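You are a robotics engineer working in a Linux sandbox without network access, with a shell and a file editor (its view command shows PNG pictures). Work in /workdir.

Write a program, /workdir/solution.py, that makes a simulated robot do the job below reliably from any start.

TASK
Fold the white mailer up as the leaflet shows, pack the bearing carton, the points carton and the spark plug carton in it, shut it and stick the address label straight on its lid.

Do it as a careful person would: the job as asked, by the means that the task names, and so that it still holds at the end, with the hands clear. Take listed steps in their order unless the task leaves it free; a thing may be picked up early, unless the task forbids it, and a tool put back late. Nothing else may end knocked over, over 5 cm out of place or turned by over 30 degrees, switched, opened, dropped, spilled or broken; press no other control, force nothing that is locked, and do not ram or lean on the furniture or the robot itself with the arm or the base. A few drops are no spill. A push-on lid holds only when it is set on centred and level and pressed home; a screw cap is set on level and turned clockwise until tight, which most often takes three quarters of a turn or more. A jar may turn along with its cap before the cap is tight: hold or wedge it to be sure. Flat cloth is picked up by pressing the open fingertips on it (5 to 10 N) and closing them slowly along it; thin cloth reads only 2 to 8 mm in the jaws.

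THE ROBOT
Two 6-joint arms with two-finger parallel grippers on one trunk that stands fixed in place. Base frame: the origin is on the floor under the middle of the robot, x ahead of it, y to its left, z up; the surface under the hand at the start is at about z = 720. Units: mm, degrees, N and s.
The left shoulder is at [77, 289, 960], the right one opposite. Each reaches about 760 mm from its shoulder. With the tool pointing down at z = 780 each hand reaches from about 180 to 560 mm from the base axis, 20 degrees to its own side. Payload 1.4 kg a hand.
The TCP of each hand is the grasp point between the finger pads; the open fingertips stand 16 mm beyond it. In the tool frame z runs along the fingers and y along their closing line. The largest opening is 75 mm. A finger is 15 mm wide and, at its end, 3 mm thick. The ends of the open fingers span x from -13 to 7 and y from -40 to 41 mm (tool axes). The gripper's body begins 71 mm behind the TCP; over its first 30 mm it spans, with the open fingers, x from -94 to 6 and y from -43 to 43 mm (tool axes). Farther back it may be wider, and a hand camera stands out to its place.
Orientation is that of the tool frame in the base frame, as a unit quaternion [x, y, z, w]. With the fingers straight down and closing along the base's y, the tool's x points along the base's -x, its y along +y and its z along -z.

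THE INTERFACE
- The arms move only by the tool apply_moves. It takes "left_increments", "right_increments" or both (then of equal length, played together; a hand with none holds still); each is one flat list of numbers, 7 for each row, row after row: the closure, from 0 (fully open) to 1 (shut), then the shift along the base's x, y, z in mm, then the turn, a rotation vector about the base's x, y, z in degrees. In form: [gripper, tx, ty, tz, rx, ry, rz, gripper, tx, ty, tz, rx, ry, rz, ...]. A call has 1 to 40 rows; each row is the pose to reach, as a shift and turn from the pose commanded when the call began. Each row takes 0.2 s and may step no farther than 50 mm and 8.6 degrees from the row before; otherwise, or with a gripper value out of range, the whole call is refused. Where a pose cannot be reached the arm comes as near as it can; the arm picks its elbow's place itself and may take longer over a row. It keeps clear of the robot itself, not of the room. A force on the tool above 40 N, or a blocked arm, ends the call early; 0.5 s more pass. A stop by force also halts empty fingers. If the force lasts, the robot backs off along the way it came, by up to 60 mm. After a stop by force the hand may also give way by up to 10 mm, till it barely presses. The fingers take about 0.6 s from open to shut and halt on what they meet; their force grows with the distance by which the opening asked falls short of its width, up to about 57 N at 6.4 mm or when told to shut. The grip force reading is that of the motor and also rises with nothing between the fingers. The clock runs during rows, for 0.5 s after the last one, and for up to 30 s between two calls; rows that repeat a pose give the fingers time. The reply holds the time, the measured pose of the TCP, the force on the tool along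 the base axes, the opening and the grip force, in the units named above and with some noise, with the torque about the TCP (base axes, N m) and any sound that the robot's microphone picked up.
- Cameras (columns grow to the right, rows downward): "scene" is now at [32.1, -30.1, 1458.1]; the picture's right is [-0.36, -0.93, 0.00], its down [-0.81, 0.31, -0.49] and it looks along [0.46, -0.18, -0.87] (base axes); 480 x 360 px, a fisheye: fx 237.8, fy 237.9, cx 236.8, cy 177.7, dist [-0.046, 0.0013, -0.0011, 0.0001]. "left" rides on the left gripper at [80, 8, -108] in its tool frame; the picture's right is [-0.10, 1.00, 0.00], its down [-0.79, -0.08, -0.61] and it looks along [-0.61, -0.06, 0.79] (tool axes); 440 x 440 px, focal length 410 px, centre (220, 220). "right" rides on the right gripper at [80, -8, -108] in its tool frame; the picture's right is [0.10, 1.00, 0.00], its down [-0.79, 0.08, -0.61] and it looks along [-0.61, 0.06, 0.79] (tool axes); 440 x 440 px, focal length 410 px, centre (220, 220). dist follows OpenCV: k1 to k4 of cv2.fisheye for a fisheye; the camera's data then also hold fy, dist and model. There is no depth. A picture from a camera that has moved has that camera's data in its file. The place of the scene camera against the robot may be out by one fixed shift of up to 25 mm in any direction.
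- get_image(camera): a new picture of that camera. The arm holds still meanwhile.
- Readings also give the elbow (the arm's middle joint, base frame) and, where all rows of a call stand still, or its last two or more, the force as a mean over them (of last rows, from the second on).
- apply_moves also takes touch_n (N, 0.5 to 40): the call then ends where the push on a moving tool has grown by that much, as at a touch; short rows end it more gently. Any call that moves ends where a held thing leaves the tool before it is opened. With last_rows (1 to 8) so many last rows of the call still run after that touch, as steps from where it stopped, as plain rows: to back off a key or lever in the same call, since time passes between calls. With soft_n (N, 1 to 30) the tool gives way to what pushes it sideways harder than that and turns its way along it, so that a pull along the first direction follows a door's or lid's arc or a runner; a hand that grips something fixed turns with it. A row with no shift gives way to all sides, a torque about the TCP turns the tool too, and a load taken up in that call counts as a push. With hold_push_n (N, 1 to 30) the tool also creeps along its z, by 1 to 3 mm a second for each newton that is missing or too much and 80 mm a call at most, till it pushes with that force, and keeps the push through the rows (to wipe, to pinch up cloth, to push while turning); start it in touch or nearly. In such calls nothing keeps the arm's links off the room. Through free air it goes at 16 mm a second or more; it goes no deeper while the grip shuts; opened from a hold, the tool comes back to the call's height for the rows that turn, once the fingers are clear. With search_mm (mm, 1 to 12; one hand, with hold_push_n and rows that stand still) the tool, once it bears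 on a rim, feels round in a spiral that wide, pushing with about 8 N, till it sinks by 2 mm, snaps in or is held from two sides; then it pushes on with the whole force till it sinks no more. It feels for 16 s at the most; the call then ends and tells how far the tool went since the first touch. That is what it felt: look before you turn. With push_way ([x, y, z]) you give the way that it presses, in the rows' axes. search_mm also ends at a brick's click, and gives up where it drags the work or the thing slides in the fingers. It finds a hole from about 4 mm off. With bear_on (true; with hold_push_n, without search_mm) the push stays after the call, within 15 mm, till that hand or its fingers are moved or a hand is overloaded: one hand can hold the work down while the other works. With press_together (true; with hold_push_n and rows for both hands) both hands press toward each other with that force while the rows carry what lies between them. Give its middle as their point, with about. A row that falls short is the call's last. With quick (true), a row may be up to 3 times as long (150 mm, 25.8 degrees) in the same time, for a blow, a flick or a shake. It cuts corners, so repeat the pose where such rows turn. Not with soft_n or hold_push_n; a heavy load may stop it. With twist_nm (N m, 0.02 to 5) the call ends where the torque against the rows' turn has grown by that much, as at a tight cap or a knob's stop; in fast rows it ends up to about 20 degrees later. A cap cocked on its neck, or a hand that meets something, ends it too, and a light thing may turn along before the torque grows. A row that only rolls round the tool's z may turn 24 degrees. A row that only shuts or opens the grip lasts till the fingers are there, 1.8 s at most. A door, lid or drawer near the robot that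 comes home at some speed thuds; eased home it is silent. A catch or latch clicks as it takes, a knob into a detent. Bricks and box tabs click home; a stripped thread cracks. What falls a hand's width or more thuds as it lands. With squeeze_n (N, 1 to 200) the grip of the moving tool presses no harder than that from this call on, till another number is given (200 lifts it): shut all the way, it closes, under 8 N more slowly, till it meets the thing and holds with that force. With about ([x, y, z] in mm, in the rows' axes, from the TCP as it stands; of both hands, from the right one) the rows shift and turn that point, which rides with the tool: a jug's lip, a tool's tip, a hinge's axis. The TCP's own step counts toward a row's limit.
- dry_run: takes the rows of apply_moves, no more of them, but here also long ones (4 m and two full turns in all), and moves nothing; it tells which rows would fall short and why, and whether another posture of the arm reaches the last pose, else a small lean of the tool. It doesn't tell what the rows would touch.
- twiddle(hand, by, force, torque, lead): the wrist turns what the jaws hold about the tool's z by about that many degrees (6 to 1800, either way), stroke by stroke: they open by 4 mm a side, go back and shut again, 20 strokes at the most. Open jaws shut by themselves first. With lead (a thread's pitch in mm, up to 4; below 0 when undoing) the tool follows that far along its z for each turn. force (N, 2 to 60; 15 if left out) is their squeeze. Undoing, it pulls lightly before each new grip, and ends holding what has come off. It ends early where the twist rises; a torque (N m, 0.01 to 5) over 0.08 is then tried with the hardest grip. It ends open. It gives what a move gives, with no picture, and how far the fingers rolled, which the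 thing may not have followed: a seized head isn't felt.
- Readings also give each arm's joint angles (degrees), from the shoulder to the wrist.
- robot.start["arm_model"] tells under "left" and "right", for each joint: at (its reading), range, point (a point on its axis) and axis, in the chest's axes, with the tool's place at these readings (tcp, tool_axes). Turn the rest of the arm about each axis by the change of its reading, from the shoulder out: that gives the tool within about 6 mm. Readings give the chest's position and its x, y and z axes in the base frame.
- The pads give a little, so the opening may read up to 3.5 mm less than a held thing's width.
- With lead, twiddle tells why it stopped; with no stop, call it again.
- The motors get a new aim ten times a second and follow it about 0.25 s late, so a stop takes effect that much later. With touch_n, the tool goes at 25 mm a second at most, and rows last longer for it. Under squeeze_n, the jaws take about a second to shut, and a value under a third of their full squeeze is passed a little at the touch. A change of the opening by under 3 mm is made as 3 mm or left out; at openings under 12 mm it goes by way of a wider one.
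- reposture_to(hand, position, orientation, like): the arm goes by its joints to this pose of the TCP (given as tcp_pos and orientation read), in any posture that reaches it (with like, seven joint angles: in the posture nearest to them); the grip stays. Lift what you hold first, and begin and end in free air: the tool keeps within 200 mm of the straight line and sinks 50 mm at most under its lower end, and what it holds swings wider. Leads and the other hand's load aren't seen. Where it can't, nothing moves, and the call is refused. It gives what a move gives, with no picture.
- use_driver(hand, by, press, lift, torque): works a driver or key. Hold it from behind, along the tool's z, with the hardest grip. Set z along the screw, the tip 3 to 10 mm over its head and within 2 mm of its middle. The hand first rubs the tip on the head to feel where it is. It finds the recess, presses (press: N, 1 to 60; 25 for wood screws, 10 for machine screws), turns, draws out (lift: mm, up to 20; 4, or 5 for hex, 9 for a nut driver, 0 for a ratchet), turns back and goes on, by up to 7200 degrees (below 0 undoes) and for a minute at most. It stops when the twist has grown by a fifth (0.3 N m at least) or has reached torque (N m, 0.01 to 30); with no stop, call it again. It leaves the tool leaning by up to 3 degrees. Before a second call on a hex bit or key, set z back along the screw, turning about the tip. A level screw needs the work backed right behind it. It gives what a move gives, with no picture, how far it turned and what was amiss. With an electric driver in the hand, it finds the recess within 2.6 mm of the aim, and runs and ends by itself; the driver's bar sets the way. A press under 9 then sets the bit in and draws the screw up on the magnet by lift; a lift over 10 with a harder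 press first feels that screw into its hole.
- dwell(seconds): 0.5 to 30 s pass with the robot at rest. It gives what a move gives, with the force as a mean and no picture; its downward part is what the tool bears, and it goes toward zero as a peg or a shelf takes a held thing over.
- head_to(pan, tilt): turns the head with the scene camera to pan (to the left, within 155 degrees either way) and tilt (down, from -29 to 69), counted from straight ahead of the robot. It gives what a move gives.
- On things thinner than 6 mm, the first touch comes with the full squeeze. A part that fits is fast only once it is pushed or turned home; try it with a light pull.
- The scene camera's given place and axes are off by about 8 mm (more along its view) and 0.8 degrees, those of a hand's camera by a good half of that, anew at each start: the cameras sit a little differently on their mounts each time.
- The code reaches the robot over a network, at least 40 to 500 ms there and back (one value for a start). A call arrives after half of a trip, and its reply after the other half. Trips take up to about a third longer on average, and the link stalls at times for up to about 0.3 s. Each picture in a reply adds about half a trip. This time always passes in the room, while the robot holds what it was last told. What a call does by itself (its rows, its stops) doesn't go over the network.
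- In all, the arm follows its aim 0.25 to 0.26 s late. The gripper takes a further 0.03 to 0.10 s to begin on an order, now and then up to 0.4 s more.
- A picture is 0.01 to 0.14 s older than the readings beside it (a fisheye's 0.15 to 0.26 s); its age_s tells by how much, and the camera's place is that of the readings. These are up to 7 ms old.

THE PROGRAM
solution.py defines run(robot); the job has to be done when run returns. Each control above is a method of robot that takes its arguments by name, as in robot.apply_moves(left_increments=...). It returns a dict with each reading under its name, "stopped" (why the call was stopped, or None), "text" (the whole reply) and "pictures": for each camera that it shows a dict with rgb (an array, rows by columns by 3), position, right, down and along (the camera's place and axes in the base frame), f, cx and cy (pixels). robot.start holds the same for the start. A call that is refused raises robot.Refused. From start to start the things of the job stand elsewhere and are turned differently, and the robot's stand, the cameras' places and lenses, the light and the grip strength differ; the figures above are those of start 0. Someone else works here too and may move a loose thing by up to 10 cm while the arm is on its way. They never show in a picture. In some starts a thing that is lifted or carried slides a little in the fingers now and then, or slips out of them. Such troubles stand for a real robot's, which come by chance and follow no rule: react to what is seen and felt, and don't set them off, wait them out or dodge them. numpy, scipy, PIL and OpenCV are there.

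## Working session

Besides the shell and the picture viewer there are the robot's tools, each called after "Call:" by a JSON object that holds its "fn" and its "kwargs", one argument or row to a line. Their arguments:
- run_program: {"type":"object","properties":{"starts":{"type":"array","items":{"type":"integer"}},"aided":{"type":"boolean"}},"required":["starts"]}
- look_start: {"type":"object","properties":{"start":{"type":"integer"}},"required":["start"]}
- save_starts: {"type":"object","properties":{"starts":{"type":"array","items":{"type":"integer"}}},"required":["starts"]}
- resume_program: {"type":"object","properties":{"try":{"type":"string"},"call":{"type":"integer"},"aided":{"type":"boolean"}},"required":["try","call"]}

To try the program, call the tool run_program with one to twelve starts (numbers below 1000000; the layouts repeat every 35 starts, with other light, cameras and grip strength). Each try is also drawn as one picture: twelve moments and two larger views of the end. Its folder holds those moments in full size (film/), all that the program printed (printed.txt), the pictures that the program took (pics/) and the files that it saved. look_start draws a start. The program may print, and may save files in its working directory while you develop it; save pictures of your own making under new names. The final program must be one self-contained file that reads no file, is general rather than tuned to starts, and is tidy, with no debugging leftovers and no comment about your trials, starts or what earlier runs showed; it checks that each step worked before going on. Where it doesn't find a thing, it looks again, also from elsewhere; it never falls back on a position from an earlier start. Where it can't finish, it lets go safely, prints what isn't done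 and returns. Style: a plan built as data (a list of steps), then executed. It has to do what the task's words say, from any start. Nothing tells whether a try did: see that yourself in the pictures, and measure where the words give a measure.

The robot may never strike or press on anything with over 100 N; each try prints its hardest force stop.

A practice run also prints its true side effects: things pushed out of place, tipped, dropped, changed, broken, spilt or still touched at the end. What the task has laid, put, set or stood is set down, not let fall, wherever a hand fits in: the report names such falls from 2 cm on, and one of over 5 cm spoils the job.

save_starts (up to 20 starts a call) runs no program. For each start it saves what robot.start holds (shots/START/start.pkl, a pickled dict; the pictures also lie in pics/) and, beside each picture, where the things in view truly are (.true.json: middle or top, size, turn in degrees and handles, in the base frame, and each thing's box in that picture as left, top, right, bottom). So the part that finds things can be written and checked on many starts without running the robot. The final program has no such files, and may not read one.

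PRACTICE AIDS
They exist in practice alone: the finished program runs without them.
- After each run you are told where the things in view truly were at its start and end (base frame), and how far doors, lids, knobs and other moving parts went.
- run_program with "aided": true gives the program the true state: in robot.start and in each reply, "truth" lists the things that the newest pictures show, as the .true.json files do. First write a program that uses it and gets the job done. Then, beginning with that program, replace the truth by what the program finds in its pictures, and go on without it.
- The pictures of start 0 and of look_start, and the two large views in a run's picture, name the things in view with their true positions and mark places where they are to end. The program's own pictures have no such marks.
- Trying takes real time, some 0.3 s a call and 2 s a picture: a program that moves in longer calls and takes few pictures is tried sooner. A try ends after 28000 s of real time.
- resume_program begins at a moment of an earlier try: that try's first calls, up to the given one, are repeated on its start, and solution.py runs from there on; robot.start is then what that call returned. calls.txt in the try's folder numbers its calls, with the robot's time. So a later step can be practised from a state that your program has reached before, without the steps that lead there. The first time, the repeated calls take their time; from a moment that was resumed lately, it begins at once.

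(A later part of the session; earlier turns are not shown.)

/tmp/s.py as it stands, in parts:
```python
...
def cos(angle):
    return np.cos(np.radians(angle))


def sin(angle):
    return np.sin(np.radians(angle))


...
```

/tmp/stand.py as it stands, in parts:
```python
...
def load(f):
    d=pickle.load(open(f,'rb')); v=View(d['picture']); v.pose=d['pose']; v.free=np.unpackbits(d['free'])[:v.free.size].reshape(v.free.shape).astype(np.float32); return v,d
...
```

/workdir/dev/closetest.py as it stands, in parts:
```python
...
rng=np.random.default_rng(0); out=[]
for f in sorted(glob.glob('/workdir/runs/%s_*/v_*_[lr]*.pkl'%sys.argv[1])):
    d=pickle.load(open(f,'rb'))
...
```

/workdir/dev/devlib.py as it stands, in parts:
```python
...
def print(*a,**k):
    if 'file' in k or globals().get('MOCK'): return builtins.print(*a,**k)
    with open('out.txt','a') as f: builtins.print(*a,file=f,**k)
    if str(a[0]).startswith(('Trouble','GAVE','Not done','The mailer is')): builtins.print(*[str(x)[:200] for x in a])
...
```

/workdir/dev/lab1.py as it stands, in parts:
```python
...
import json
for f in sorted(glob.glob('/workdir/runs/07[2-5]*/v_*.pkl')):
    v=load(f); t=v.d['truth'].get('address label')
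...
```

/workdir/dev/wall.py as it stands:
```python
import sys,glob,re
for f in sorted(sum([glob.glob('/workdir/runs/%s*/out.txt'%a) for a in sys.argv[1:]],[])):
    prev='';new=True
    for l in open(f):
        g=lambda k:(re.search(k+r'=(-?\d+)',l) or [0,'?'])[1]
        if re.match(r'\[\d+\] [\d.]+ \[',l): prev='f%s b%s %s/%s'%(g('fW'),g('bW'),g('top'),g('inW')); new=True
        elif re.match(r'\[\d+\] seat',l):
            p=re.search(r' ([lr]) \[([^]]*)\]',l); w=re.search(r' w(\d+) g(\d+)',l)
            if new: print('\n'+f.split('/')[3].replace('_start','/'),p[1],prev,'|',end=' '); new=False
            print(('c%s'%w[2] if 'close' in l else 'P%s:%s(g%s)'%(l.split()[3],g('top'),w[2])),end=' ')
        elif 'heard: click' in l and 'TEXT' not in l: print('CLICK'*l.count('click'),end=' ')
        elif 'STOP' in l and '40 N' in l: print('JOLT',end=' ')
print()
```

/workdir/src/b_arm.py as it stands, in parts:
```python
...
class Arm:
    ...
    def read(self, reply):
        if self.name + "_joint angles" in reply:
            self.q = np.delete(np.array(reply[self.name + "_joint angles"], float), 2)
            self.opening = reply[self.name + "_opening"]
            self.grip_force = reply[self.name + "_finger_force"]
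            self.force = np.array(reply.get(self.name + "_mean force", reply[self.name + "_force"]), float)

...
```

Call:
{"fn": "run_program", "kwargs": {
  "starts": [140,141,142,143,144,145,146,147,148,149,151,155],
  "aided": true
}}

```text
start 140: the program ran to its end; ended at 3038 s after 1759 calls; force stops 0; side effects: none; picture: runs/111_start140/film.png
truly, at the start (base frame, mm): white mailer middle [450.0, -81.0, 721.0], turned 85.0 degrees; bearing carton middle [496.0, 320.0, 729.0], turned 100.0 degrees; white mailer inside top [446.0, -81.0, 723.0], turned 85.0 degrees; points carton middle [330.0, -422.0, 730.0], turned -4.0 degrees; spark plug carton middle [368.0, 302.0, 732.0], turned -171.0 degrees; address label middle [611.0, -418.0, 795.0], turned -78.0 degrees; white mailer left back ear middle [348.0, -200.0, 721.0], turned to 0.0 degrees (shut 90.0, open 0.0); white mailer left lid wing middle [256.0, -179.0, 721.0], turned to 0.0 degrees (shut 90.0, open 0.0); white mailer left outer wall middle [437.0, -215.0, 721.0], turned to 0.0 degrees (shut 90.0, open 0.0); white mailer left wall top middle [434.0, -249.0, 721.0], turned to 0.0 degrees (shut 90.0, open 0.0); white mailer back wall middle [358.0, -73.0, 721.0], turned to -0.0 degrees (shut 90.0, open 0.0); white mailer left inner wall middle [431.0, -282.0, 721.0], turned to 0.0 degrees (shut 90.0, open 0.0); white mailer lid middle [268.0, -65.0, 721.0], turned to -0.0 degrees (shut 90.0, open 0.0); white mailer left front ear middle [528.0, -216.0, 721.0], turned to -0.0 degrees (shut 90.0, open 0.0); white mailer tuck flap middle [181.0, -57.0, 721.0], turned to -0.0 degrees (shut 90.0, open 0.0); white mailer front wall middle [541.0, -90.0, 721.0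], turned to 0.0 degrees (shut 90.0, open 0.0)
truly, at the end (base frame, mm): address label middle [437.0, -15.0, 782.0], turned -88.0 degrees
truly, parts that move: white mailer left back ear turns from 90 (shut) to 0 (open) degrees: 0 at the start, -27.8 to 161.2 on the way, 89.5 at the end; white mailer left lid wing turns from 90 (shut) to 0 (open) degrees: 0 at the start, -13.1 to 172 on the way, 103.2 at the end; white mailer left outer wall turns from 90 (shut) to 0 (open) degrees: 0 at the start, -0.1 to 90.6 on the way, 89.6 at the end; white mailer left wall top turns from 90 (shut) to 0 (open) degrees: 0 at the start, -0.3 to 83.1 on the way, 80.9 at the end; white mailer back wall turns from 90 (shut) to 0 (open) degrees: -0 at the start, -1.1 to 147.9 on the way, 90.8 at the end; white mailer left inner wall turns from 90 (shut) to 0 (open) degrees: 0 at the start, -0.1 to 111 on the way, 98.3 at the end; white mailer lid turns from 90 (shut) to 0 (open) degrees: -0 at the start, -15.9 to 91.5 on the way, 91.5 at the end; white mailer left front ear turns from 90 (shut) to 0 (open) degrees: -0 at the start, -67.9 to 163.9 on the way, 89.5 at the end
The mailer is done

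start 141: the program ran to its end; ended at 3209 s after 1907 calls; force stops 0; side effects: none; picture: runs/111_start141/film.png
truly, at the start (base frame, mm): white mailer middle [404.0, 12.0, 721.0], turned 142.0 degrees; bearing carton middle [477.0, 356.0, 729.0], turned 154.0 degrees; white mailer inside top [401.0, 8.0, 723.0], turned 142.0 degrees; points carton middle [429.0, -454.0, 730.0], turned -176.0 degrees; spark plug carton middle [336.0, 278.0, 732.0], turned -42.0 degrees; address label middle [526.0, -297.0, 795.0], turned -55.0 degrees; white mailer lid middle [291.0, -132.0, 721.0], turned to -0.0 degrees (shut 90.0, open 0.0); white mailer right outer wall middle [298.0, 95.0, 721.0], turned to 0.0 degrees (shut 90.0, open 0.0); white mailer right wall top middle [272.0, 115.0, 721.0], turned to 0.0 degrees (shut 90.0, open 0.0); white mailer tuck flap middle [237.0, -200.0, 721.0], turned to -0.0 degrees (shut 90.0, open 0.0); white mailer right front ear middle [360.0, 162.0, 721.0], turned to -0.0 degrees (shut 90.0, open 0.0); white mailer right inner wall middle [246.0, 136.0, 721.0], turned to 0.0 degrees (shut 90.0, open 0.0); white mailer left lid wing middle [380.0, -204.0, 721.0], turned to 0.0 degrees (shut 90.0, open 0.0); white mailer back wall middle [346.0, -61.0, 721.0], turned to -0.0 degrees (shut 90.0, open 0.0); white mailer right back ear middle [247.0, 19.0, 721.0], turned to 0.0 degrees (shut 90.0, open 0.0); white mailer right lid wing middle [200.0, -62.0, 721.0], turned to 0.0 degrees (shut 90.0, open 0.0)
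truly, at the end (base frame, mm): address label middle [444.0, -2.0, 782.0], turned -88.0 degrees; label feeder middle [557.0, -275.0, 757.0], turned -55.0 degrees
truly, parts that move: white mailer lid turns from 90 (shut) to 0 (open) degrees: -0 at the start, -14.8 to 91.2 on the way, 91.2 at the end; white mailer right outer wall turns from 90 (shut) to 0 (open) degrees: 0 at the start, 0 to 90.7 on the way, 89.6 at the end; white mailer right wall top turns from 90 (shut) to 0 (open) degrees: 0 at the start, -0.4 to 98.1 on the way, 89.3 at the end; white mailer tuck flap turns from 90 (shut) to 0 (open) degrees: -0 at the start, -0 to 115.4 on the way, 88.4 at the end; white mailer right front ear turns from 90 (shut) to 0 (open) degrees: -0 at the start, -69.6 to 168.2 on the way, 89.6 at the end; white mailer right inner wall turns from 90 (shut) to 0 (open) degrees: 0 at the start, 0 to 110.1 on the way, 90 at the end; white mailer left lid wing turns from 90 (shut) to 0 (open) degrees: 0 at the start, -11.4 to 172 on the way, 103.1 at the end; white mailer back wall turns from 90 (shut) to 0 (open) degrees: -0 at the start, -1.1 to 148.4 on the way, 91 at the end
Trouble as I tried to lay the mailer ready: the bearing carton isn't in the fingers.
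Trouble as I tried to roll the right wall over: a move was cut short: stopped in row 3 (right hand): the arm was blocked (hand on something outside); the commanded pose is now the measured one.
The mailer is done

start 142: the program ran to its end; ended at 3462 s after 1659 calls; force stops 0; side effects: none; picture: runs/111_start142/film.png
truly, at the start (base frame, mm): white mailer middle [520.0, 16.0, 721.0], turned -158.0 degrees; bearing carton middle [528.0, 416.0, 729.0], turned 172.0 degrees; white mailer inside top [522.0, 12.0, 723.0], turned -158.0 degrees; points carton middle [355.0, -384.0, 730.0], turned 43.0 degrees; spark plug carton middle [374.0, 336.0, 732.0], turned 151.0 degrees; address label middle [490.0, -400.0, 795.0], turned -59.0 degrees; white mailer right inner wall middle [334.0, -59.0, 721.0], turned to 0.0 degrees (shut 90.0, open 0.0); white mailer right front ear middle [369.0, 53.0, 721.0], turned to -0.0 degrees (shut 90.0, open 0.0); white mailer right wall top middle [365.0, -46.0, 721.0], turned to 0.0 degrees (shut 90.0, open 0.0); white mailer front wall middle [486.0, 101.0, 721.0], turned to 0.0 degrees (shut 90.0, open 0.0); white mailer right outer wall middle [396.0, -34.0, 721.0], turned to 0.0 degrees (shut 90.0, open 0.0); white mailer right back ear middle [436.0, -116.0, 721.0], turned to 0.0 degrees (shut 90.0, open 0.0); white mailer right lid wing middle [482.0, -197.0, 721.0], turned to 0.0 degrees (shut 90.0, open 0.0); white mailer left front ear middle [605.0, 148.0, 721.0], turned to -0.0 degrees (shut 90.0, open 0.0); white mailer back wall middle [555.0, -70.0, 721.0], turned to -0.0 degrees (shut 90.0, open 0.0); white mailer lid middle [588.0, -153.0, 721.0], turned to -0.0 degrees (shut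 90.0, open 0.0)
truly, at the end (base frame, mm): address label middle [481.0, -27.0, 782.0], turned -82.0 degrees; label feeder middle [522.0, -380.0, 757.0], turned -59.0 degrees
truly, parts that move: white mailer right inner wall turns from 90 (shut) to 0 (open) degrees: 0 at the start, 0 to 115 on the way, 100.3 at the end; white mailer right front ear turns from 90 (shut) to 0 (open) degrees: -0 at the start, -71.3 to 167.8 on the way, 89.6 at the end; white mailer right wall top turns from 90 (shut) to 0 (open) degrees: 0 at the start, -0.5 to 80.4 on the way, 78.9 at the end; white mailer front wall turns from 90 (shut) to 0 (open) degrees: 0 at the start, 0 to 158.8 on the way, 89.5 at the end; white mailer right outer wall turns from 90 (shut) to 0 (open) degrees: 0 at the start, 0 to 90.7 on the way, 89.7 at the end; white mailer right back ear turns from 90 (shut) to 0 (open) degrees: 0 at the start, -33.4 to 166.5 on the way, 89.6 at the end; white mailer right lid wing turns from 90 (shut) to 0 (open) degrees: 0 at the start, 0 to 172 on the way, 103.1 at the end; white mailer left front ear turns from 90 (shut) to 0 (open) degrees: -0 at the start, -71.3 to 164.4 on the way, 89.5 at the end
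Trouble as I tried to lift the left wing's edge: the edge slipped from the finger.
The mailer is done

start 143: the program ran to its end; ended at 3009 s after 1854 calls; force stops 0; side effects: none; picture: runs/111_start143/film.png
truly, at the start (base frame, mm): white mailer middle [476.0, -25.0, 721.0], turned -7.0 degrees; bearing carton middle [473.0, 319.0, 729.0], turned 12.0 degrees; white mailer inside top [477.0, -21.0, 723.0], turned -7.0 degrees; points carton middle [383.0, -292.0, 730.0], turned 10.0 degrees; spark plug carton middle [315.0, 345.0, 732.0], turned -152.0 degrees; address label middle [551.0, -410.0, 795.0], turned -61.0 degrees; white mailer left back ear middle [360.0, 80.0, 721.0], turned to 0.0 degrees (shut 90.0, open 0.0); white mailer left lid wing middle [384.0, 171.0, 721.0], turned to 0.0 degrees (shut 90.0, open 0.0); white mailer left inner wall middle [277.0, -1.0, 721.0], turned to 0.0 degrees (shut 90.0, open 0.0); white mailer left wall top middle [310.0, -5.0, 721.0], turned to 0.0 degrees (shut 90.0, open 0.0); white mailer left front ear middle [340.0, -100.0, 721.0], turned to -0.0 degrees (shut 90.0, open 0.0); white mailer left outer wall middle [343.0, -9.0, 721.0], turned to 0.0 degrees (shut 90.0, open 0.0); white mailer lid middle [498.0, 157.0, 721.0], turned to -0.0 degrees (shut 90.0, open 0.0); white mailer back wall middle [487.0, 67.0, 721.0], turned to -0.0 degrees (shut 90.0, open 0.0); white mailer front wall middle [466.0, -116.0, 721.0], turned to 0.0 degrees (shut 90.0, open 0.0); white mailer tuck flap middle [508.0, 243.0, 721.0], turned to -0.0 degrees (shut 90.0, open 0.0)
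truly, at the end (base frame, mm): address label middle [446.0, -21.0, 782.0], turned -88.0 degrees; label feeder middle [584.0, -391.0, 757.0], turned -60.0 degrees
truly, parts that move: white mailer left back ear turns from 90 (shut) to 0 (open) degrees: 0 at the start, -28 to 161.2 on the way, 89.6 at the end; white mailer left lid wing turns from 90 (shut) to 0 (open) degrees: 0 at the start, -12.4 to 172 on the way, 103.1 at the end; white mailer left inner wall turns from 90 (shut) to 0 (open) degrees: 0 at the start, 0 to 110.6 on the way, 98.5 at the end; white mailer left wall top turns from 90 (shut) to 0 (open) degrees: 0 at the start, -0.2 to 90 on the way, 80.7 at the end; white mailer left front ear turns from 90 (shut) to 0 (open) degrees: -0 at the start, -69.7 to 163.6 on the way, 89.6 at the end; white mailer left outer wall turns from 90 (shut) to 0 (open) degrees: 0 at the start, 0 to 90.6 on the way, 89.6 at the end; white mailer lid turns from 90 (shut) to 0 (open) degrees: -0 at the start, -14.8 to 91.5 on the way, 91.5 at the end; white mailer back wall turns from 90 (shut) to 0 (open) degrees: -0 at the start, -0.9 to 148 on the way, 90.7 at the end
Trouble as I tried to pack the points carton: the points carton isn't in the fingers.
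Trouble as I tried to pack the spark plug carton: the spark plug carton isn't in the fingers.
The mailer is done

start 144: the program ran to its end; ended at 2807 s after 1625 calls; force stops 0; side effects: none; picture: runs/111_start144/film.png
truly, at the start (base frame, mm): white mailer middle [485.0, -33.0, 721.0], turned 22.0 degrees; bearing carton middle [327.0, 421.0, 729.0], turned 79.0 degrees; white mailer inside top [483.0, -29.0, 723.0], turned 22.0 degrees; points carton middle [579.0, -206.0, 730.0], turned -93.0 degrees; spark plug carton middle [467.0, 396.0, 732.0], turned 123.0 degrees; address label middle [460.0, -349.0, 795.0], turned -94.0 degrees; white mailer tuck flap middle [385.0, 217.0, 721.0], turned to -0.0 degrees (shut 90.0, open 0.0); white mailer lid middle [417.0, 137.0, 721.0], turned to -0.0 degrees (shut 90.0, open 0.0); white mailer left inner wall middle [298.0, -107.0, 721.0], turned to 0.0 degrees (shut 90.0, open 0.0); white mailer left wall top middle [329.0, -95.0, 721.0], turned to 0.0 degrees (shut 90.0, open 0.0); white mailer left outer wall middle [360.0, -82.0, 721.0], turned to 0.0 degrees (shut 90.0, open 0.0); white mailer right lid wing middle [523.0, 180.0, 721.0], turned to 0.0 degrees (shut 90.0, open 0.0); white mailer left front ear middle [400.0, -164.0, 721.0], turned to -0.0 degrees (shut 90.0, open 0.0); white mailer left lid wing middle [310.0, 95.0, 721.0], turned to 0.0 degrees (shut 90.0, open 0.0); white mailer left back ear middle [333.0, 4.0, 721.0], turned to 0.0 degrees (shut 90.0, open 0.0); white mailer back wall middle [451.0, 53.0, 721.0], turned to -0.0 degrees (shut 90.0, open 0.0)
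truly, at the end (base frame, mm): address label middle [448.0, -9.0, 782.0], turned -90.0 degrees; label feeder middle [498.0, -352.0, 757.0], turned -94.0 degrees
truly, parts that move: white mailer tuck flap turns from 90 (shut) to 0 (open) degrees: -0 at the start, -0 to 115.4 on the way, 88.3 at the end; white mailer lid turns from 90 (shut) to 0 (open) degrees: -0 at the start, -16.5 to 91.3 on the way, 91.2 at the end; white mailer left inner wall turns from 90 (shut) to 0 (open) degrees: 0 at the start, 0 to 128.9 on the way, 102.8 at the end; white mailer left wall top turns from 90 (shut) to 0 (open) degrees: 0 at the start, -0.2 to 80.2 on the way, 76.3 at the end; white mailer left outer wall turns from 90 (shut) to 0 (open) degrees: 0 at the start, 0 to 90.6 on the way, 89.7 at the end; white mailer right lid wing turns from 90 (shut) to 0 (open) degrees: 0 at the start, -0.6 to 172 on the way, 103.1 at the end; white mailer left front ear turns from 90 (shut) to 0 (open) degrees: -0 at the start, -69.7 to 160.2 on the way, 89.6 at the end; white mailer left lid wing turns from 90 (shut) to 0 (open) degrees: 0 at the start, -13 to 172 on the way, 103.2 at the end
The mailer is done

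start 145: the program ran to its end; ended at 2636 s after 1617 calls; force stops 0; side effects: none; picture: runs/111_start145/film.png
truly, at the start (base frame, mm): white mailer middle [423.0, -44.0, 721.0], turned -143.0 degrees; bearing carton middle [378.0, 324.0, 729.0], turned 14.0 degrees; white mailer inside top [425.0, -47.0, 723.0], turned -143.0 degrees; points carton middle [421.0, -365.0, 730.0], turned 152.0 degrees; spark plug carton middle [312.0, 194.0, 732.0], turned 108.0 degrees; address label middle [550.0, -438.0, 795.0], turned -87.0 degrees; white mailer right back ear middle [376.0, -194.0, 721.0], turned to 0.0 degrees (shut 90.0, open 0.0); white mailer right outer wall middle [316.0, -125.0, 721.0], turned to 0.0 degrees (shut 90.0, open 0.0); white mailer right wall top middle [289.0, -146.0, 721.0], turned to 0.0 degrees (shut 90.0, open 0.0); white mailer right inner wall middle [263.0, -166.0, 721.0], turned to 0.0 degrees (shut 90.0, open 0.0); white mailer right lid wing middle [442.0, -260.0, 721.0], turned to 0.0 degrees (shut 90.0, open 0.0); white mailer back wall middle [479.0, -118.0, 721.0], turned to -0.0 degrees (shut 90.0, open 0.0); white mailer right front ear middle [267.0, -49.0, 721.0], turned to -0.0 degrees (shut 90.0, open 0.0); white mailer lid middle [533.0, -190.0, 721.0], turned to -0.0 degrees (shut 90.0, open 0.0); white mailer front wall middle [367.0, 29.0, 721.0], turned to 0.0 degrees (shut 90.0, open 0.0); white mailer tuck flap middle [586.0, -259.0, 721.0], turned to -0.0 degrees (shut 90.0, open 0.0)
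truly, at the end (base frame, mm): address label middle [447.0, -4.0, 782.0], turned -91.0 degrees; label feeder middle [588.0, -436.0, 757.0], turned -87.0 degrees
truly, parts that move: white mailer right back ear turns from 90 (shut) to 0 (open) degrees: 0 at the start, -31.8 to 166.7 on the way, 89.6 at the end; white mailer right outer wall turns from 90 (shut) to 0 (open) degrees: 0 at the start, 0 to 90.8 on the way, 89.6 at the end; white mailer right wall top turns from 90 (shut) to 0 (open) degrees: 0 at the start, -0.3 to 98.2 on the way, 89.8 at the end; white mailer right inner wall turns from 90 (shut) to 0 (open) degrees: 0 at the start, 0 to 110.1 on the way, 89.5 at the end; white mailer right lid wing turns from 90 (shut) to 0 (open) degrees: 0 at the start, 0 to 172 on the way, 103.1 at the end; white mailer back wall turns from 90 (shut) to 0 (open) degrees: -0 at the start, -0.1 to 149 on the way, 91 at the end; white mailer right front ear turns from 90 (shut) to 0 (open) degrees: -0 at the start, -64.8 to 171.1 on the way, 89.5 at the end; white mailer lid turns from 90 (shut) to 0 (open) degrees: -0 at the start, -15.8 to 91.2 on the way, 91.2 at the end
Trouble as I tried to pack the bearing carton: the bearing carton isn't where it was.
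The mailer is done

start 146: the program ran to its end; ended at 3076 s after 1611 calls; force stops 0; side effects: none; picture: runs/111_start146/film.png
truly, at the start (base frame, mm): white mailer middle [374.0, 7.0, 721.0], turned -97.0 degrees; bearing carton middle [482.0, 288.0, 729.0], turned 159.0 degrees; white mailer inside top [378.0, 6.0, 723.0], turned -97.0 degrees; points carton middle [425.0, -264.0, 730.0], turned 171.0 degrees; spark plug carton middle [390.0, 443.0, 732.0], turned -62.0 degrees; address label middle [566.0, -240.0, 795.0], turned -102.0 degrees; white mailer left front ear middle [300.0, 144.0, 721.0], turned to -0.0 degrees (shut 90.0, open 0.0); white mailer left outer wall middle [391.0, 140.0, 721.0], turned to 0.0 degrees (shut 90.0, open 0.0); white mailer left wall top middle [395.0, 173.0, 721.0], turned to 0.0 degrees (shut 90.0, open 0.0); white mailer front wall middle [283.0, 18.0, 721.0], turned to 0.0 degrees (shut 90.0, open 0.0); white mailer left inner wall middle [400.0, 206.0, 721.0], turned to 0.0 degrees (shut 90.0, open 0.0); white mailer left back ear middle [480.0, 121.0, 721.0], turned to 0.0 degrees (shut 90.0, open 0.0); white mailer back wall middle [466.0, -5.0, 721.0], turned to -0.0 degrees (shut 90.0, open 0.0); white mailer right front ear middle [268.0, -108.0, 721.0], turned to -0.0 degrees (shut 90.0, open 0.0); white mailer right inner wall middle [349.0, -193.0, 721.0], turned to 0.0 degrees (shut 90.0, open 0.0); white mailer right outer wall middle [357.0, -126.0, 721.0], turned to 0.0 degrees (shut 90.0, open 0.0)
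truly, at the end (base frame, mm): address label middle [447.0, 11.0, 782.0], turned -85.0 degrees
truly, parts that move: white mailer left front ear turns from 90 (shut) to 0 (open) degrees: -0 at the start, -63.9 to 162.6 on the way, 89.5 at the end; white mailer left outer wall turns from 90 (shut) to 0 (open) degrees: 0 at the start, -0.1 to 90.6 on the way, 89.6 at the end; white mailer left wall top turns from 90 (shut) to 0 (open) degrees: 0 at the start, -0.3 to 98.3 on the way, 87.5 at the end; white mailer front wall turns from 90 (shut) to 0 (open) degrees: 0 at the start, 0 to 156.5 on the way, 89.4 at the end; white mailer left inner wall turns from 90 (shut) to 0 (open) degrees: 0 at the start, 0 to 110.9 on the way, 91.8 at the end; white mailer left back ear turns from 90 (shut) to 0 (open) degrees: 0 at the start, -35.3 to 161 on the way, 89.5 at the end; white mailer back wall turns from 90 (shut) to 0 (open) degrees: -0 at the start, -0.8 to 149.8 on the way, 90.8 at the end; white mailer right front ear turns from 90 (shut) to 0 (open) degrees: -0 at the start, -63.9 to 168.1 on the way, 89.6 at the end
The mailer is done

start 147: the program ran to its end; ended at 2784 s after 1615 calls; force stops 1, the hardest at 40 N; side effects: none; picture: runs/111_start147/film.png
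truly, at the start (base frame, mm): white mailer middle [351.0, -28.0, 721.0], turned -76.0 degrees; bearing carton middle [418.0, 266.0, 729.0], turned -37.0 degrees; white mailer inside top [355.0, -28.0, 723.0], turned -76.0 degrees; points carton middle [332.0, -454.0, 730.0], turned 140.0 degrees; spark plug carton middle [502.0, 387.0, 732.0], turned 68.0 degrees; address label middle [515.0, -323.0, 795.0], turned -105.0 degrees; white mailer left outer wall middle [318.0, 101.0, 721.0], turned to 0.0 degrees (shut 90.0, open 0.0); white mailer right front ear middle [295.0, -174.0, 721.0], turned to -0.0 degrees (shut 90.0, open 0.0); white mailer left wall top middle [310.0, 134.0, 721.0], turned to 0.0 degrees (shut 90.0, open 0.0); white mailer right wall top middle [393.0, -191.0, 721.0], turned to 0.0 degrees (shut 90.0, open 0.0); white mailer right outer wall middle [384.0, -158.0, 721.0], turned to 0.0 degrees (shut 90.0, open 0.0); white mailer right inner wall middle [401.0, -223.0, 721.0], turned to 0.0 degrees (shut 90.0, open 0.0); white mailer left inner wall middle [302.0, 166.0, 721.0], turned to 0.0 degrees (shut 90.0, open 0.0); white mailer left front ear middle [232.0, 73.0, 721.0], turned to -0.0 degrees (shut 90.0, open 0.0); white mailer left back ear middle [408.0, 117.0, 721.0], turned to 0.0 degrees (shut 90.0, open 0.0); white mailer front wall middle [262.0, -51.0, 721.0], turned to 0.0 degrees (shut 90.0, open 0.0)
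truly, at the end (base frame, mm): address label middle [426.0, -4.0, 782.0], turned -89.0 degrees; label feeder middle [552.0, -333.0, 757.0], turned -105.0 degrees
truly, parts that move: white mailer left outer wall turns from 90 (shut) to 0 (open) degrees: 0 at the start, -0.1 to 90.6 on the way, 89.5 at the end; white mailer right front ear turns from 90 (shut) to 0 (open) degrees: -0 at the start, -69.7 to 170 on the way, 89.5 at the end; white mailer left wall top turns from 90 (shut) to 0 (open) degrees: 0 at the start, -0.3 to 98 on the way, 88.9 at the end; white mailer right wall top turns from 90 (shut) to 0 (open) degrees: 0 at the start, -0.4 to 97.5 on the way, 85.1 at the end; white mailer right outer wall turns from 90 (shut) to 0 (open) degrees: 0 at the start, 0 to 90.7 on the way, 89.6 at the end; white mailer right inner wall turns from 90 (shut) to 0 (open) degrees: 0 at the start, 0 to 110.7 on the way, 94.2 at the end; white mailer left inner wall turns from 90 (shut) to 0 (open) degrees: 0 at the start, 0 to 110.3 on the way, 90.4 at the end; white mailer left front ear turns from 90 (shut) to 0 (open) degrees: -0 at the start, -69.7 to 164 on the way, 89.5 at the end
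Trouble as I tried to lay the mailer ready: the bearing carton isn't in the fingers.
The mailer is done

start 148: the program ran to its end; ended at 2963 s after 1725 calls; force stops 0; side effects: none; picture: runs/111_start148/film.png
truly, at the start (base frame, mm): white mailer middle [432.0, -30.0, 721.0], turned -124.0 degrees; bearing carton middle [396.0, 324.0, 729.0], turned -97.0 degrees; white mailer inside top [436.0, -32.0, 723.0], turned -124.0 degrees; points carton middle [379.0, -433.0, 730.0], turned -64.0 degrees; spark plug carton middle [384.0, 237.0, 732.0], turned -154.0 degrees; address label middle [504.0, -406.0, 795.0], turned -52.0 degrees; white mailer right wall top middle [339.0, -169.0, 721.0], turned to 0.0 degrees (shut 90.0, open 0.0); white mailer right inner wall middle [321.0, -197.0, 721.0], turned to 0.0 degrees (shut 90.0, open 0.0); white mailer right outer wall middle [358.0, -141.0, 721.0], turned to 0.0 degrees (shut 90.0, open 0.0); white mailer front wall middle [356.0, 21.0, 721.0], turned to 0.0 degrees (shut 90.0, open 0.0); white mailer right back ear middle [437.0, -186.0, 721.0], turned to 0.0 degrees (shut 90.0, open 0.0); white mailer left front ear middle [428.0, 126.0, 721.0], turned to -0.0 degrees (shut 90.0, open 0.0); white mailer right front ear middle [286.0, -85.0, 721.0], turned to -0.0 degrees (shut 90.0, open 0.0); white mailer left outer wall middle [507.0, 82.0, 721.0], turned to 0.0 degrees (shut 90.0, open 0.0); white mailer right lid wing middle [521.0, -227.0, 721.0], turned to 0.0 degrees (shut 90.0, open 0.0); white mailer back wall middle [509.0, -81.0, 721.0], turned to -0.0 degrees (shut 90.0, open 0.0)
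truly, at the end (base frame, mm): address label middle [447.0, -21.0, 782.0], turned -86.0 degrees; label feeder middle [534.0, -383.0, 757.0], turned -52.0 degrees
truly, parts that move: white mailer right wall top turns from 90 (shut) to 0 (open) degrees: 0 at the start, -0.2 to 89.7 on the way, 87.5 at the end; white mailer right inner wall turns from 90 (shut) to 0 (open) degrees: 0 at the start, 0 to 110.3 on the way, 91.9 at the end; white mailer right outer wall turns from 90 (shut) to 0 (open) degrees: 0 at the start, -0.1 to 90.7 on the way, 89.6 at the end; white mailer front wall turns from 90 (shut) to 0 (open) degrees: 0 at the start, 0 to 156.4 on the way, 89.4 at the end; white mailer right back ear turns from 90 (shut) to 0 (open) degrees: 0 at the start, -9.4 to 163.5 on the way, 89.6 at the end; white mailer left front ear turns from 90 (shut) to 0 (open) degrees: -0 at the start, -63.6 to 164.9 on the way, 89.6 at the end; white mailer right front ear turns from 90 (shut) to 0 (open) degrees: -0 at the start, -63.6 to 166.6 on the way, 89.5 at the end; white mailer left outer wall turns from 90 (shut) to 0 (open) degrees: 0 at the start, 0 to 90.7 on the way, 89.5 at the end
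Trouble as I tried to lift the left wing's edge: the edge slipped from the finger.
Trouble as I tried to lift the front wall's edge: the edge slipped from the finger.
The mailer is done

start 149: the program ran to its end; ended at 2776 s after 1562 calls; force stops 0; side effects: none; picture: runs/111_start149/film.png
truly, at the start (base frame, mm): white mailer middle [410.0, 53.0, 721.0], turned -112.0 degrees; bearing carton middle [385.0, 300.0, 729.0], turned -161.0 degrees; white mailer inside top [413.0, 51.0, 723.0], turned -112.0 degrees; points carton middle [421.0, -348.0, 730.0], turned -92.0 degrees; spark plug carton middle [511.0, 471.0, 732.0], turned 60.0 degrees; address label middle [539.0, -308.0, 795.0], turned -96.0 degrees; white mailer right wall top middle [346.0, -103.0, 721.0], turned to 0.0 degrees (shut 90.0, open 0.0); white mailer right outer wall middle [359.0, -71.0, 721.0], turned to 0.0 degrees (shut 90.0, open 0.0); white mailer right inner wall middle [334.0, -133.0, 721.0], turned to 0.0 degrees (shut 90.0, open 0.0); white mailer right front ear middle [278.0, -31.0, 721.0], turned to -0.0 degrees (shut 90.0, open 0.0); white mailer right back ear middle [446.0, -99.0, 721.0], turned to 0.0 degrees (shut 90.0, open 0.0); white mailer front wall middle [325.0, 87.0, 721.0], turned to 0.0 degrees (shut 90.0, open 0.0); white mailer back wall middle [495.0, 18.0, 721.0], turned to -0.0 degrees (shut 90.0, open 0.0); white mailer left front ear middle [373.0, 205.0, 721.0], turned to -0.0 degrees (shut 90.0, open 0.0); white mailer right lid wing middle [537.0, -122.0, 721.0], turned to 0.0 degrees (shut 90.0, open 0.0); white mailer left outer wall middle [460.0, 177.0, 721.0], turned to 0.0 degrees (shut 90.0, open 0.0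)
truly, at the end (base frame, mm): address label middle [435.0, -15.0, 782.0], turned -88.0 degrees; label feeder middle [577.0, -312.0, 757.0], turned -96.0 degrees
truly, parts that move: white mailer right wall top turns from 90 (shut) to 0 (open) degrees: 0 at the start, -0.3 to 80.7 on the way, 78.5 at the end; white mailer right outer wall turns from 90 (shut) to 0 (open) degrees: 0 at the start, -0.1 to 90.7 on the way, 89.7 at the end; white mailer right inner wall turns from 90 (shut) to 0 (open) degrees: 0 at the start, 0 to 120 on the way, 100.7 at the end; white mailer right front ear turns from 90 (shut) to 0 (open) degrees: -0 at the start, -44.5 to 168 on the way, 89.6 at the end; white mailer right back ear turns from 90 (shut) to 0 (open) degrees: 0 at the start, -27.8 to 165.4 on the way, 89.6 at the end; white mailer front wall turns from 90 (shut) to 0 (open) degrees: 0 at the start, 0 to 151 on the way, 89.4 at the end; white mailer back wall turns from 90 (shut) to 0 (open) degrees: -0 at the start, -0.9 to 147.5 on the way, 90.8 at the end; white mailer left front ear turns from 90 (shut) to 0 (open) degrees: -0 at the start, -44.5 to 164.5 on the way, 89.5 at the end
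The mailer is done

start 151: the program ran to its end; ended at 2875 s after 1632 calls; force stops 1, the hardest at 40 N; side effects: none; picture: runs/111_start151/film.png
truly, at the start (base frame, mm): white mailer middle [366.0, 42.0, 721.0], turned -64.0 degrees; bearing carton middle [428.0, 300.0, 729.0], turned 72.0 degrees; white mailer inside top [369.0, 44.0, 723.0], turned -64.0 degrees; points carton middle [315.0, -309.0, 730.0], turned 6.0 degrees; spark plug carton middle [335.0, 476.0, 732.0], turned -131.0 degrees; address label middle [400.0, -284.0, 795.0], turned -87.0 degrees; white mailer left outer wall middle [307.0, 163.0, 721.0], turned to 0.0 degrees (shut 90.0, open 0.0); white mailer left wall top middle [293.0, 193.0, 721.0], turned to 0.0 degrees (shut 90.0, open 0.0); white mailer front wall middle [283.0, 2.0, 721.0], turned to 0.0 degrees (shut 90.0, open 0.0); white mailer left inner wall middle [278.0, 223.0, 721.0], turned to 0.0 degrees (shut 90.0, open 0.0); white mailer left front ear middle [229.0, 117.0, 721.0], turned to -0.0 degrees (shut 90.0, open 0.0); white mailer right front ear middle [339.0, -112.0, 721.0], turned to -0.0 degrees (shut 90.0, open 0.0); white mailer left back ear middle [392.0, 196.0, 721.0], turned to 0.0 degrees (shut 90.0, open 0.0); white mailer back wall middle [449.0, 82.0, 721.0], turned to -0.0 degrees (shut 90.0, open 0.0); white mailer right outer wall middle [424.0, -79.0, 721.0], turned to 0.0 degrees (shut 90.0, open 0.0); white mailer right wall top middle [439.0, -109.0, 721.0], turned to 0.0 degrees (shut 90.0, open 0.0)
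truly, at the end (base frame, mm): address label middle [439.0, -17.0, 782.0], turned -90.0 degrees; label feeder middle [438.0, -282.0, 757.0], turned -87.0 degrees
truly, parts that move: white mailer left outer wall turns from 90 (shut) to 0 (open) degrees: 0 at the start, -0.1 to 90.6 on the way, 89.5 at the end; white mailer left wall top turns from 90 (shut) to 0 (open) degrees: 0 at the start, -0.3 to 94.6 on the way, 88.5 at the end; white mailer front wall turns from 90 (shut) to 0 (open) degrees: 0 at the start, 0 to 155.7 on the way, 89.4 at the end; white mailer left inner wall turns from 90 (shut) to 0 (open) degrees: 0 at the start, 0 to 110.4 on the way, 90.8 at the end; white mailer left front ear turns from 90 (shut) to 0 (open) degrees: -0 at the start, -61.3 to 163.6 on the way, 89.5 at the end; white mailer right front ear turns from 90 (shut) to 0 (open) degrees: -0 at the start, -61.3 to 170.9 on the way, 89.6 at the end; white mailer left back ear turns from 90 (shut) to 0 (open) degrees: 0 at the start, -27.8 to 159.5 on the way, 89.6 at the end; white mailer back wall turns from 90 (shut) to 0 (open) degrees: -0 at the start, -0.3 to 147.8 on the way, 90.7 at the end
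Trouble as I tried to fold the left ears in: the bearing carton isn't where it was.
The mailer is done

start 155: the program ran to its end; ended at 2605 s after 1621 calls; force stops 0; side effects: none; picture: runs/111_start155/film.png
truly, at the start (base frame, mm): white mailer middle [412.0, 12.0, 721.0], turned -93.0 degrees; bearing carton middle [687.0, 134.0, 729.0], turned 5.0 degrees; white mailer inside top [416.0, 12.0, 723.0], turned -93.0 degrees; points carton middle [349.0, -274.0, 730.0], turned 176.0 degrees; spark plug carton middle [585.0, 192.0, 732.0], turned 161.0 degrees; address label middle [531.0, -385.0, 795.0], turned -126.0 degrees; white mailer right front ear middle [315.0, -110.0, 721.0], turned to -0.0 degrees (shut 90.0, open 0.0); white mailer right wall top middle [403.0, -156.0, 721.0], turned to 0.0 degrees (shut 90.0, open 0.0); white mailer right outer wall middle [405.0, -122.0, 721.0], turned to 0.0 degrees (shut 90.0, open 0.0); white mailer right inner wall middle [401.0, -189.0, 721.0], turned to 0.0 degrees (shut 90.0, open 0.0); white mailer front wall middle [321.0, 17.0, 721.0], turned to 0.0 degrees (shut 90.0, open 0.0); white mailer right back ear middle [496.0, -120.0, 721.0], turned to 0.0 degrees (shut 90.0, open 0.0); white mailer left inner wall middle [423.0, 213.0, 721.0], turned to 0.0 degrees (shut 90.0, open 0.0); white mailer back wall middle [504.0, 7.0, 721.0], turned to -0.0 degrees (shut 90.0, open 0.0); white mailer left wall top middle [422.0, 179.0, 721.0], turned to 0.0 degrees (shut 90.0, open 0.0); white mailer left front ear middle [329.0, 144.0, 721.0], turned to -0.0 degrees (shut 90.0, open 0.0)
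truly, at the end (base frame, mm): address label middle [436.0, -5.0, 782.0], turned -87.0 degrees; label feeder middle [561.0, -408.0, 757.0], turned -126.0 degrees
truly, parts that move: white mailer right front ear turns from 90 (shut) to 0 (open) degrees: -0 at the start, -73.6 to 167.2 on the way, 89.6 at the end; white mailer right wall top turns from 90 (shut) to 0 (open) degrees: 0 at the start, -0.3 to 80.3 on the way, 78.2 at the end; white mailer right outer wall turns from 90 (shut) to 0 (open) degrees: 0 at the start, 0 to 90.7 on the way, 89.7 at the end; white mailer right inner wall turns from 90 (shut) to 0 (open) degrees: 0 at the start, 0 to 119.8 on the way, 101 at the end; white mailer front wall turns from 90 (shut) to 0 (open) degrees: 0 at the start, 0 to 159.5 on the way, 89.4 at the end; white mailer right back ear turns from 90 (shut) to 0 (open) degrees: 0 at the start, -29.1 to 169 on the way, 89.6 at the end; white mailer left inner wall turns from 90 (shut) to 0 (open) degrees: 0 at the start, 0 to 110.7 on the way, 92.4 at the end; white mailer back wall turns from 90 (shut) to 0 (open) degrees: -0 at the start, -1.5 to 148.3 on the way, 91 at the end
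The mailer is done
```

```bash
cd /workdir; cat > dev/end.py <<'E'
"""end.py run : the last truth of each thing in each try"""
import sys,glob,pickle,re,numpy as np
for d in sorted(glob.glob('/workdir/runs/%s_*'%sys.argv[1])):
    last={}; box=None; packed={}
    for f in sorted(glob.glob(d+'/v_*.pkl'))[-45:]:
        T=pickle.load(open(f,'rb'))['truth']; last.update(T)
        m=T.get('white mailer')
        for n,t in T.items():
            if m and ('carton' in n or n=='address label'):
                a=np.radians(m['yaw']); v=np.array(t['centre'])-m['centre']
                packed[n]=(round(v[0]*np.cos(a)+v[1]*np.sin(a)),round(-v[0]*np.sin(a)+v[1]*np.cos(a)),int(v[2]),int((t['yaw']-m['yaw']+90)%180-90),t.get('tilt'))
    o=open(d+'/out.txt').read()
    print(d[14:],*['%s%s'%(n[:2],str(p).replace(' ','')) for n,p in sorted(packed.items())],*['%s=%.0f'%(''.join(w[0] for w in n.split()[2:]),t['now']) for n,t in sorted(last.items()) if 'now' in t and re.search('lid$|tuck|inner',n)],'clicks',o.count('TEXT'),re.findall(r'skew.*',o)[-1:])
E
python3 dev/end.py 111; python3 dev/wall.py 111 | cut -c1-200; grep -h "Trouble" -A1 runs/111_start{141,143,147}/out.txt | cut -c1-200
```

```text
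111_start140 ad(423,164,74,10,0) be(-23,27,11,0,0) po(-20,-26,12,1,0) sp(38,2,14,-90,0) liw=98 l=92 riw=102 tf=88 clicks 2 []
111_start141 ad(318,74,74,33,0) be(-23,27,11,-90,0) po(-22,-28,12,0,0) sp(40,0,14,-90,0) liw=96 l=91 riw=90 tf=88 clicks 2 []
111_start142 ad(396,40,74,30,0) be(-22,30,11,-90,0) po(-22,-29,12,0,0) sp(42,4,14,-90,0) liw=90 l=92 riw=100 tf=88 clicks 2 []
111_start143 ad(413,83,74,25,0) be(-24,32,11,0,0) po(-20,-28,12,1,0) sp(40,2,14,-90,0) liw=98 l=92 riw=102 tf=88 clicks 2 []
111_start144 ad(357,14,74,-4,0) be(-21,29,11,-90,0) po(-21,-27,12,1,0) sp(42,1,14,89,0) liw=103 l=91 riw=89 tf=88 clicks 2 []
111_start145 ad(448,105,74,3,0) be(-23,30,11,-90,0) po(-20,-26,12,0,0) sp(42,1,14,89,0) liw=97 l=91 riw=90 tf=88 clicks 2 []
111_start146 ad(280,94,74,-18,0) be(-23,30,11,0,0) po(-21,-26,12,1,0) sp(39,-1,14,89,0) liw=92 l=91 riw=100 tf=88 clicks 2 []
111_start147 ad(336,72,74,-18,0) be(-22,28,11,-1,0) po(-20,-28,12,0,0) sp(38,5,14,89,0) liw=90 l=91 riw=94 tf=88 clicks 2 []
111_start148 ad(409,27,74,33,0) be(-24,31,11,-90,0) po(-21,-24,12,0,0) sp(37,3,14,-90,0) liw=91 l=91 riw=92 tf=88 clicks 2 []
111_start149 ad(318,89,74,-9,0) be(-25,28,11,0,0) po(-20,-26,12,0,0) sp(40,2,14,-90,0) liw=92 l=91 riw=101 tf=88 clicks 2 []
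111_start151 ad(18,9,93,-1,39) be(-23,29,11,-90,0) po(-23,-29,12,0,0) sp(39,1,14,89,0) liw=91 l=92 riw=100 tf=88 clicks 2 []
111_start155 ad(400,78,74,-39,0) be(-24,27,11,-89,0) po(-21,-23,12,1,0) sp(39,3,14,-90,0) liw=92 l=91 riw=101 tf=88 clicks 2 []

111/140 l f89 b88 79/75 | c8 c37 c23 CLICKCLICK P10:80(g0) P15:83(g0) 
111/140 r f90 b88 44/117 | c17 c7 P10:56(g2) P15:58(g0) P19:68(g0) c19 P10:72(g1) CLICKCLICK P15:80(g1) 
111/141 l f90 b88 98/60 | c11 c17 c26 c9 c16 c28 P10:80(g8) P15:80(g8) P19:80(g9) c10 c18 c27 CLICKCLICK P10:82(g1) P15:83(g1) 
111/141 r f90 b89 98/56 | c10 c17 c27 c10 c16 c26 P10:90(g6) P15:90(g8) P19:90(g9) c11 c17 c26 P10:78(g6) P15:78(g8) 
111/141 r f90 b89 76/72 | c8 c32 CLICKCLICK c18 P10:83(g0) P15:90(g0) 
111/142 l f90 b89 96/66 | c7 c17 c11 CLICKCLICK P10:82(g1) P15:91(g0) 
111/142 r f90 b89 68/84 | c14 c8 CLICKCLICK P10:80(g0) P15:80(g0) 
111/143 l f90 b88 90/68 | c9 c16 c27 c19 CLICKCLICK P10:80(g1) P15:81(g0) 
111/143 r f90 b88 39/126 | c18 c10 c15 P10:58(g1) P15:71(g0) CLICKCLICK P19:80(g0) 
111/144 l f90 b89 35/123 | c7 c19 c14 P10:56(g2) P15:61(g0) P19:70(g0) c29 P10:66(g1) CLICKCLICK P15:80(g2) 
111/144 r f90 b89 98/53 | c13 c18 c25 CLICKCLICK c18 P10:84(g0) P15:91(g0) 
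111/145 l f90 b89 97/61 | c12 c16 c26 c11 c16 c38 P10:69(g5) CLICKCLICK P15:82(g2) 
111/145 r f90 b89 98/62 | c11 c16 c30 CLICKCLICK c19 P10:84(g0) P15:91(g0) 
111/146 l f90 b89 98/58 | c7 c16 c28 c11 c16 c18 P10:69(g3) P15:69(g3) P19:70(g2) c14 CLICKCLICK P10:85(g0) P15:90(g1) 
111/146 r f90 b89 35/122 | c15 c9 c24 P10:59(g2) P15:66(g1) P19:76(g2) c18 CLICKCLICK P10:80(g0) P15:82(g0) 
111/147 l f90 b90 95/65 | c8 c14 c30 c19 CLICKCLICK P10:86(g0) P15:90(g0) 
111/147 r f90 b90 98/63 | c10 c18 c28 c10 c16 c28 P10:76(g4) P15:79(g5) P19:79(g5) c8 c14 JOLT c27 CLICKCLICK P10:81(g1) P15:85(g2) 
111/148 l f90 b86 94/68 | c8 c10 c27 CLICKCLICK P10:82(g1) P15:90(g0) 
111/148 r f90 b88 90/74 | c35 c33 CLICKCLICK P10:80(g0) P15:90(g0) 
111/149 l f89 b87 98/59 | c11 c17 c26 c10 c17 c26 P10:76(g1) P15:76(g1) P19:76(g0) c8 c16 c31 P10:69(g4) P15:69(g4) P19:69(g3) c14 CLICKCLICK P10:86(g0) P15:90(g0) 
111/149 r f90 b88 63/94 | c25 c10 P10:64(g1) P15:78(g0) CLICKCLICK P19:81(g0) 
111/151 l f88 b88 91/72 | c8 c19 c11 CLICKCLICK P10:83(g0) P15:91(g0) 
111/151 r f90 b89 84/75 | c7 c32 JOLT c19 P10:78(g6) CLICKCLICK P15:80(g6) 
111/155 l f89 b88 98/62 | c8 c16 c31 c19 P10:69(g4) P15:69(g3) P19:69(g3) c12 CLICKCLICK P10:82(g0) P15:90(g0) 
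111/155 r f90 b88 64/98 | c27 c11 P10:69(g1) CLICKCLICK P15:80(g0) 
Trouble as I tried to lay the mailer ready: the bearing carton isn't in the fingers.
[273] trouble l [-238.9 -122.5    8. ] F[ 0.9 -0.8  1.1] w0 | bW=0 fW=0 LbE=0 LfE=0 LinW=0 Llidwing=0 LoutW=0 lid=0 RfE=0 RoutW=0 | [387, 130, 722] yaw -131 tilt 0
--
Trouble as I tried to roll the right wall over: a move was cut short: stopped in row 3 (right hand): the arm was blocked (hand on something outside); the commanded pose is now the measured one.
[1160] trouble l [-13.6  -0.6   5.5] F[-2.3 -2.9  7.9] w0 r [94.4 33.8 19.5] F[ 1.8 -1.9  3.8] w18 | bW=89 fW=90 LinW=96 Llidwing=0 LWtop=83 lid=0 RfE=90 RinW=93 Rlidwing=0 RoutW=89 RWtop=77 | [394, 1
--
Trouble as I tried to pack the points carton: the points carton isn't in the fingers.
[1118] trouble r [-21.  -21.2  16.2] F[ 0.1 -0.  -1.2] w0 | bW=89 fW=90 LinW=98 Llidwing=-1 LWtop=81 lid=0 RinW=100 tuck=0 | [441, -1, 721] yaw -90 tilt 0
--
Trouble as I tried to pack the spark plug carton: the spark plug carton isn't in the fingers.
[1292] trouble l [-172.9  -35.3   34.7] F[-1.  -1.4  0.4] w0 | bW=89 fW=90 LinW=98 Llidwing=-1 LoutW=90 LWtop=81 lid=0 RinW=100 RWtop=80 tuck=0 | [441, -1, 721] yaw -90 tilt 0
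--
Trouble as I tried to lay the mailer ready: the bearing carton isn't in the fingers.
[110] trouble l [-404.8  148.5   17.2] F[ 1.3 -1.4 12.3] w0 | bW=0 LbE=0 LfE=0 LinW=0 Llidwing=0 LoutW=0 LWtop=0 lid=0 RfE=0 RinW=0 | [351, -28, 721] yaw -76 tilt 0
```

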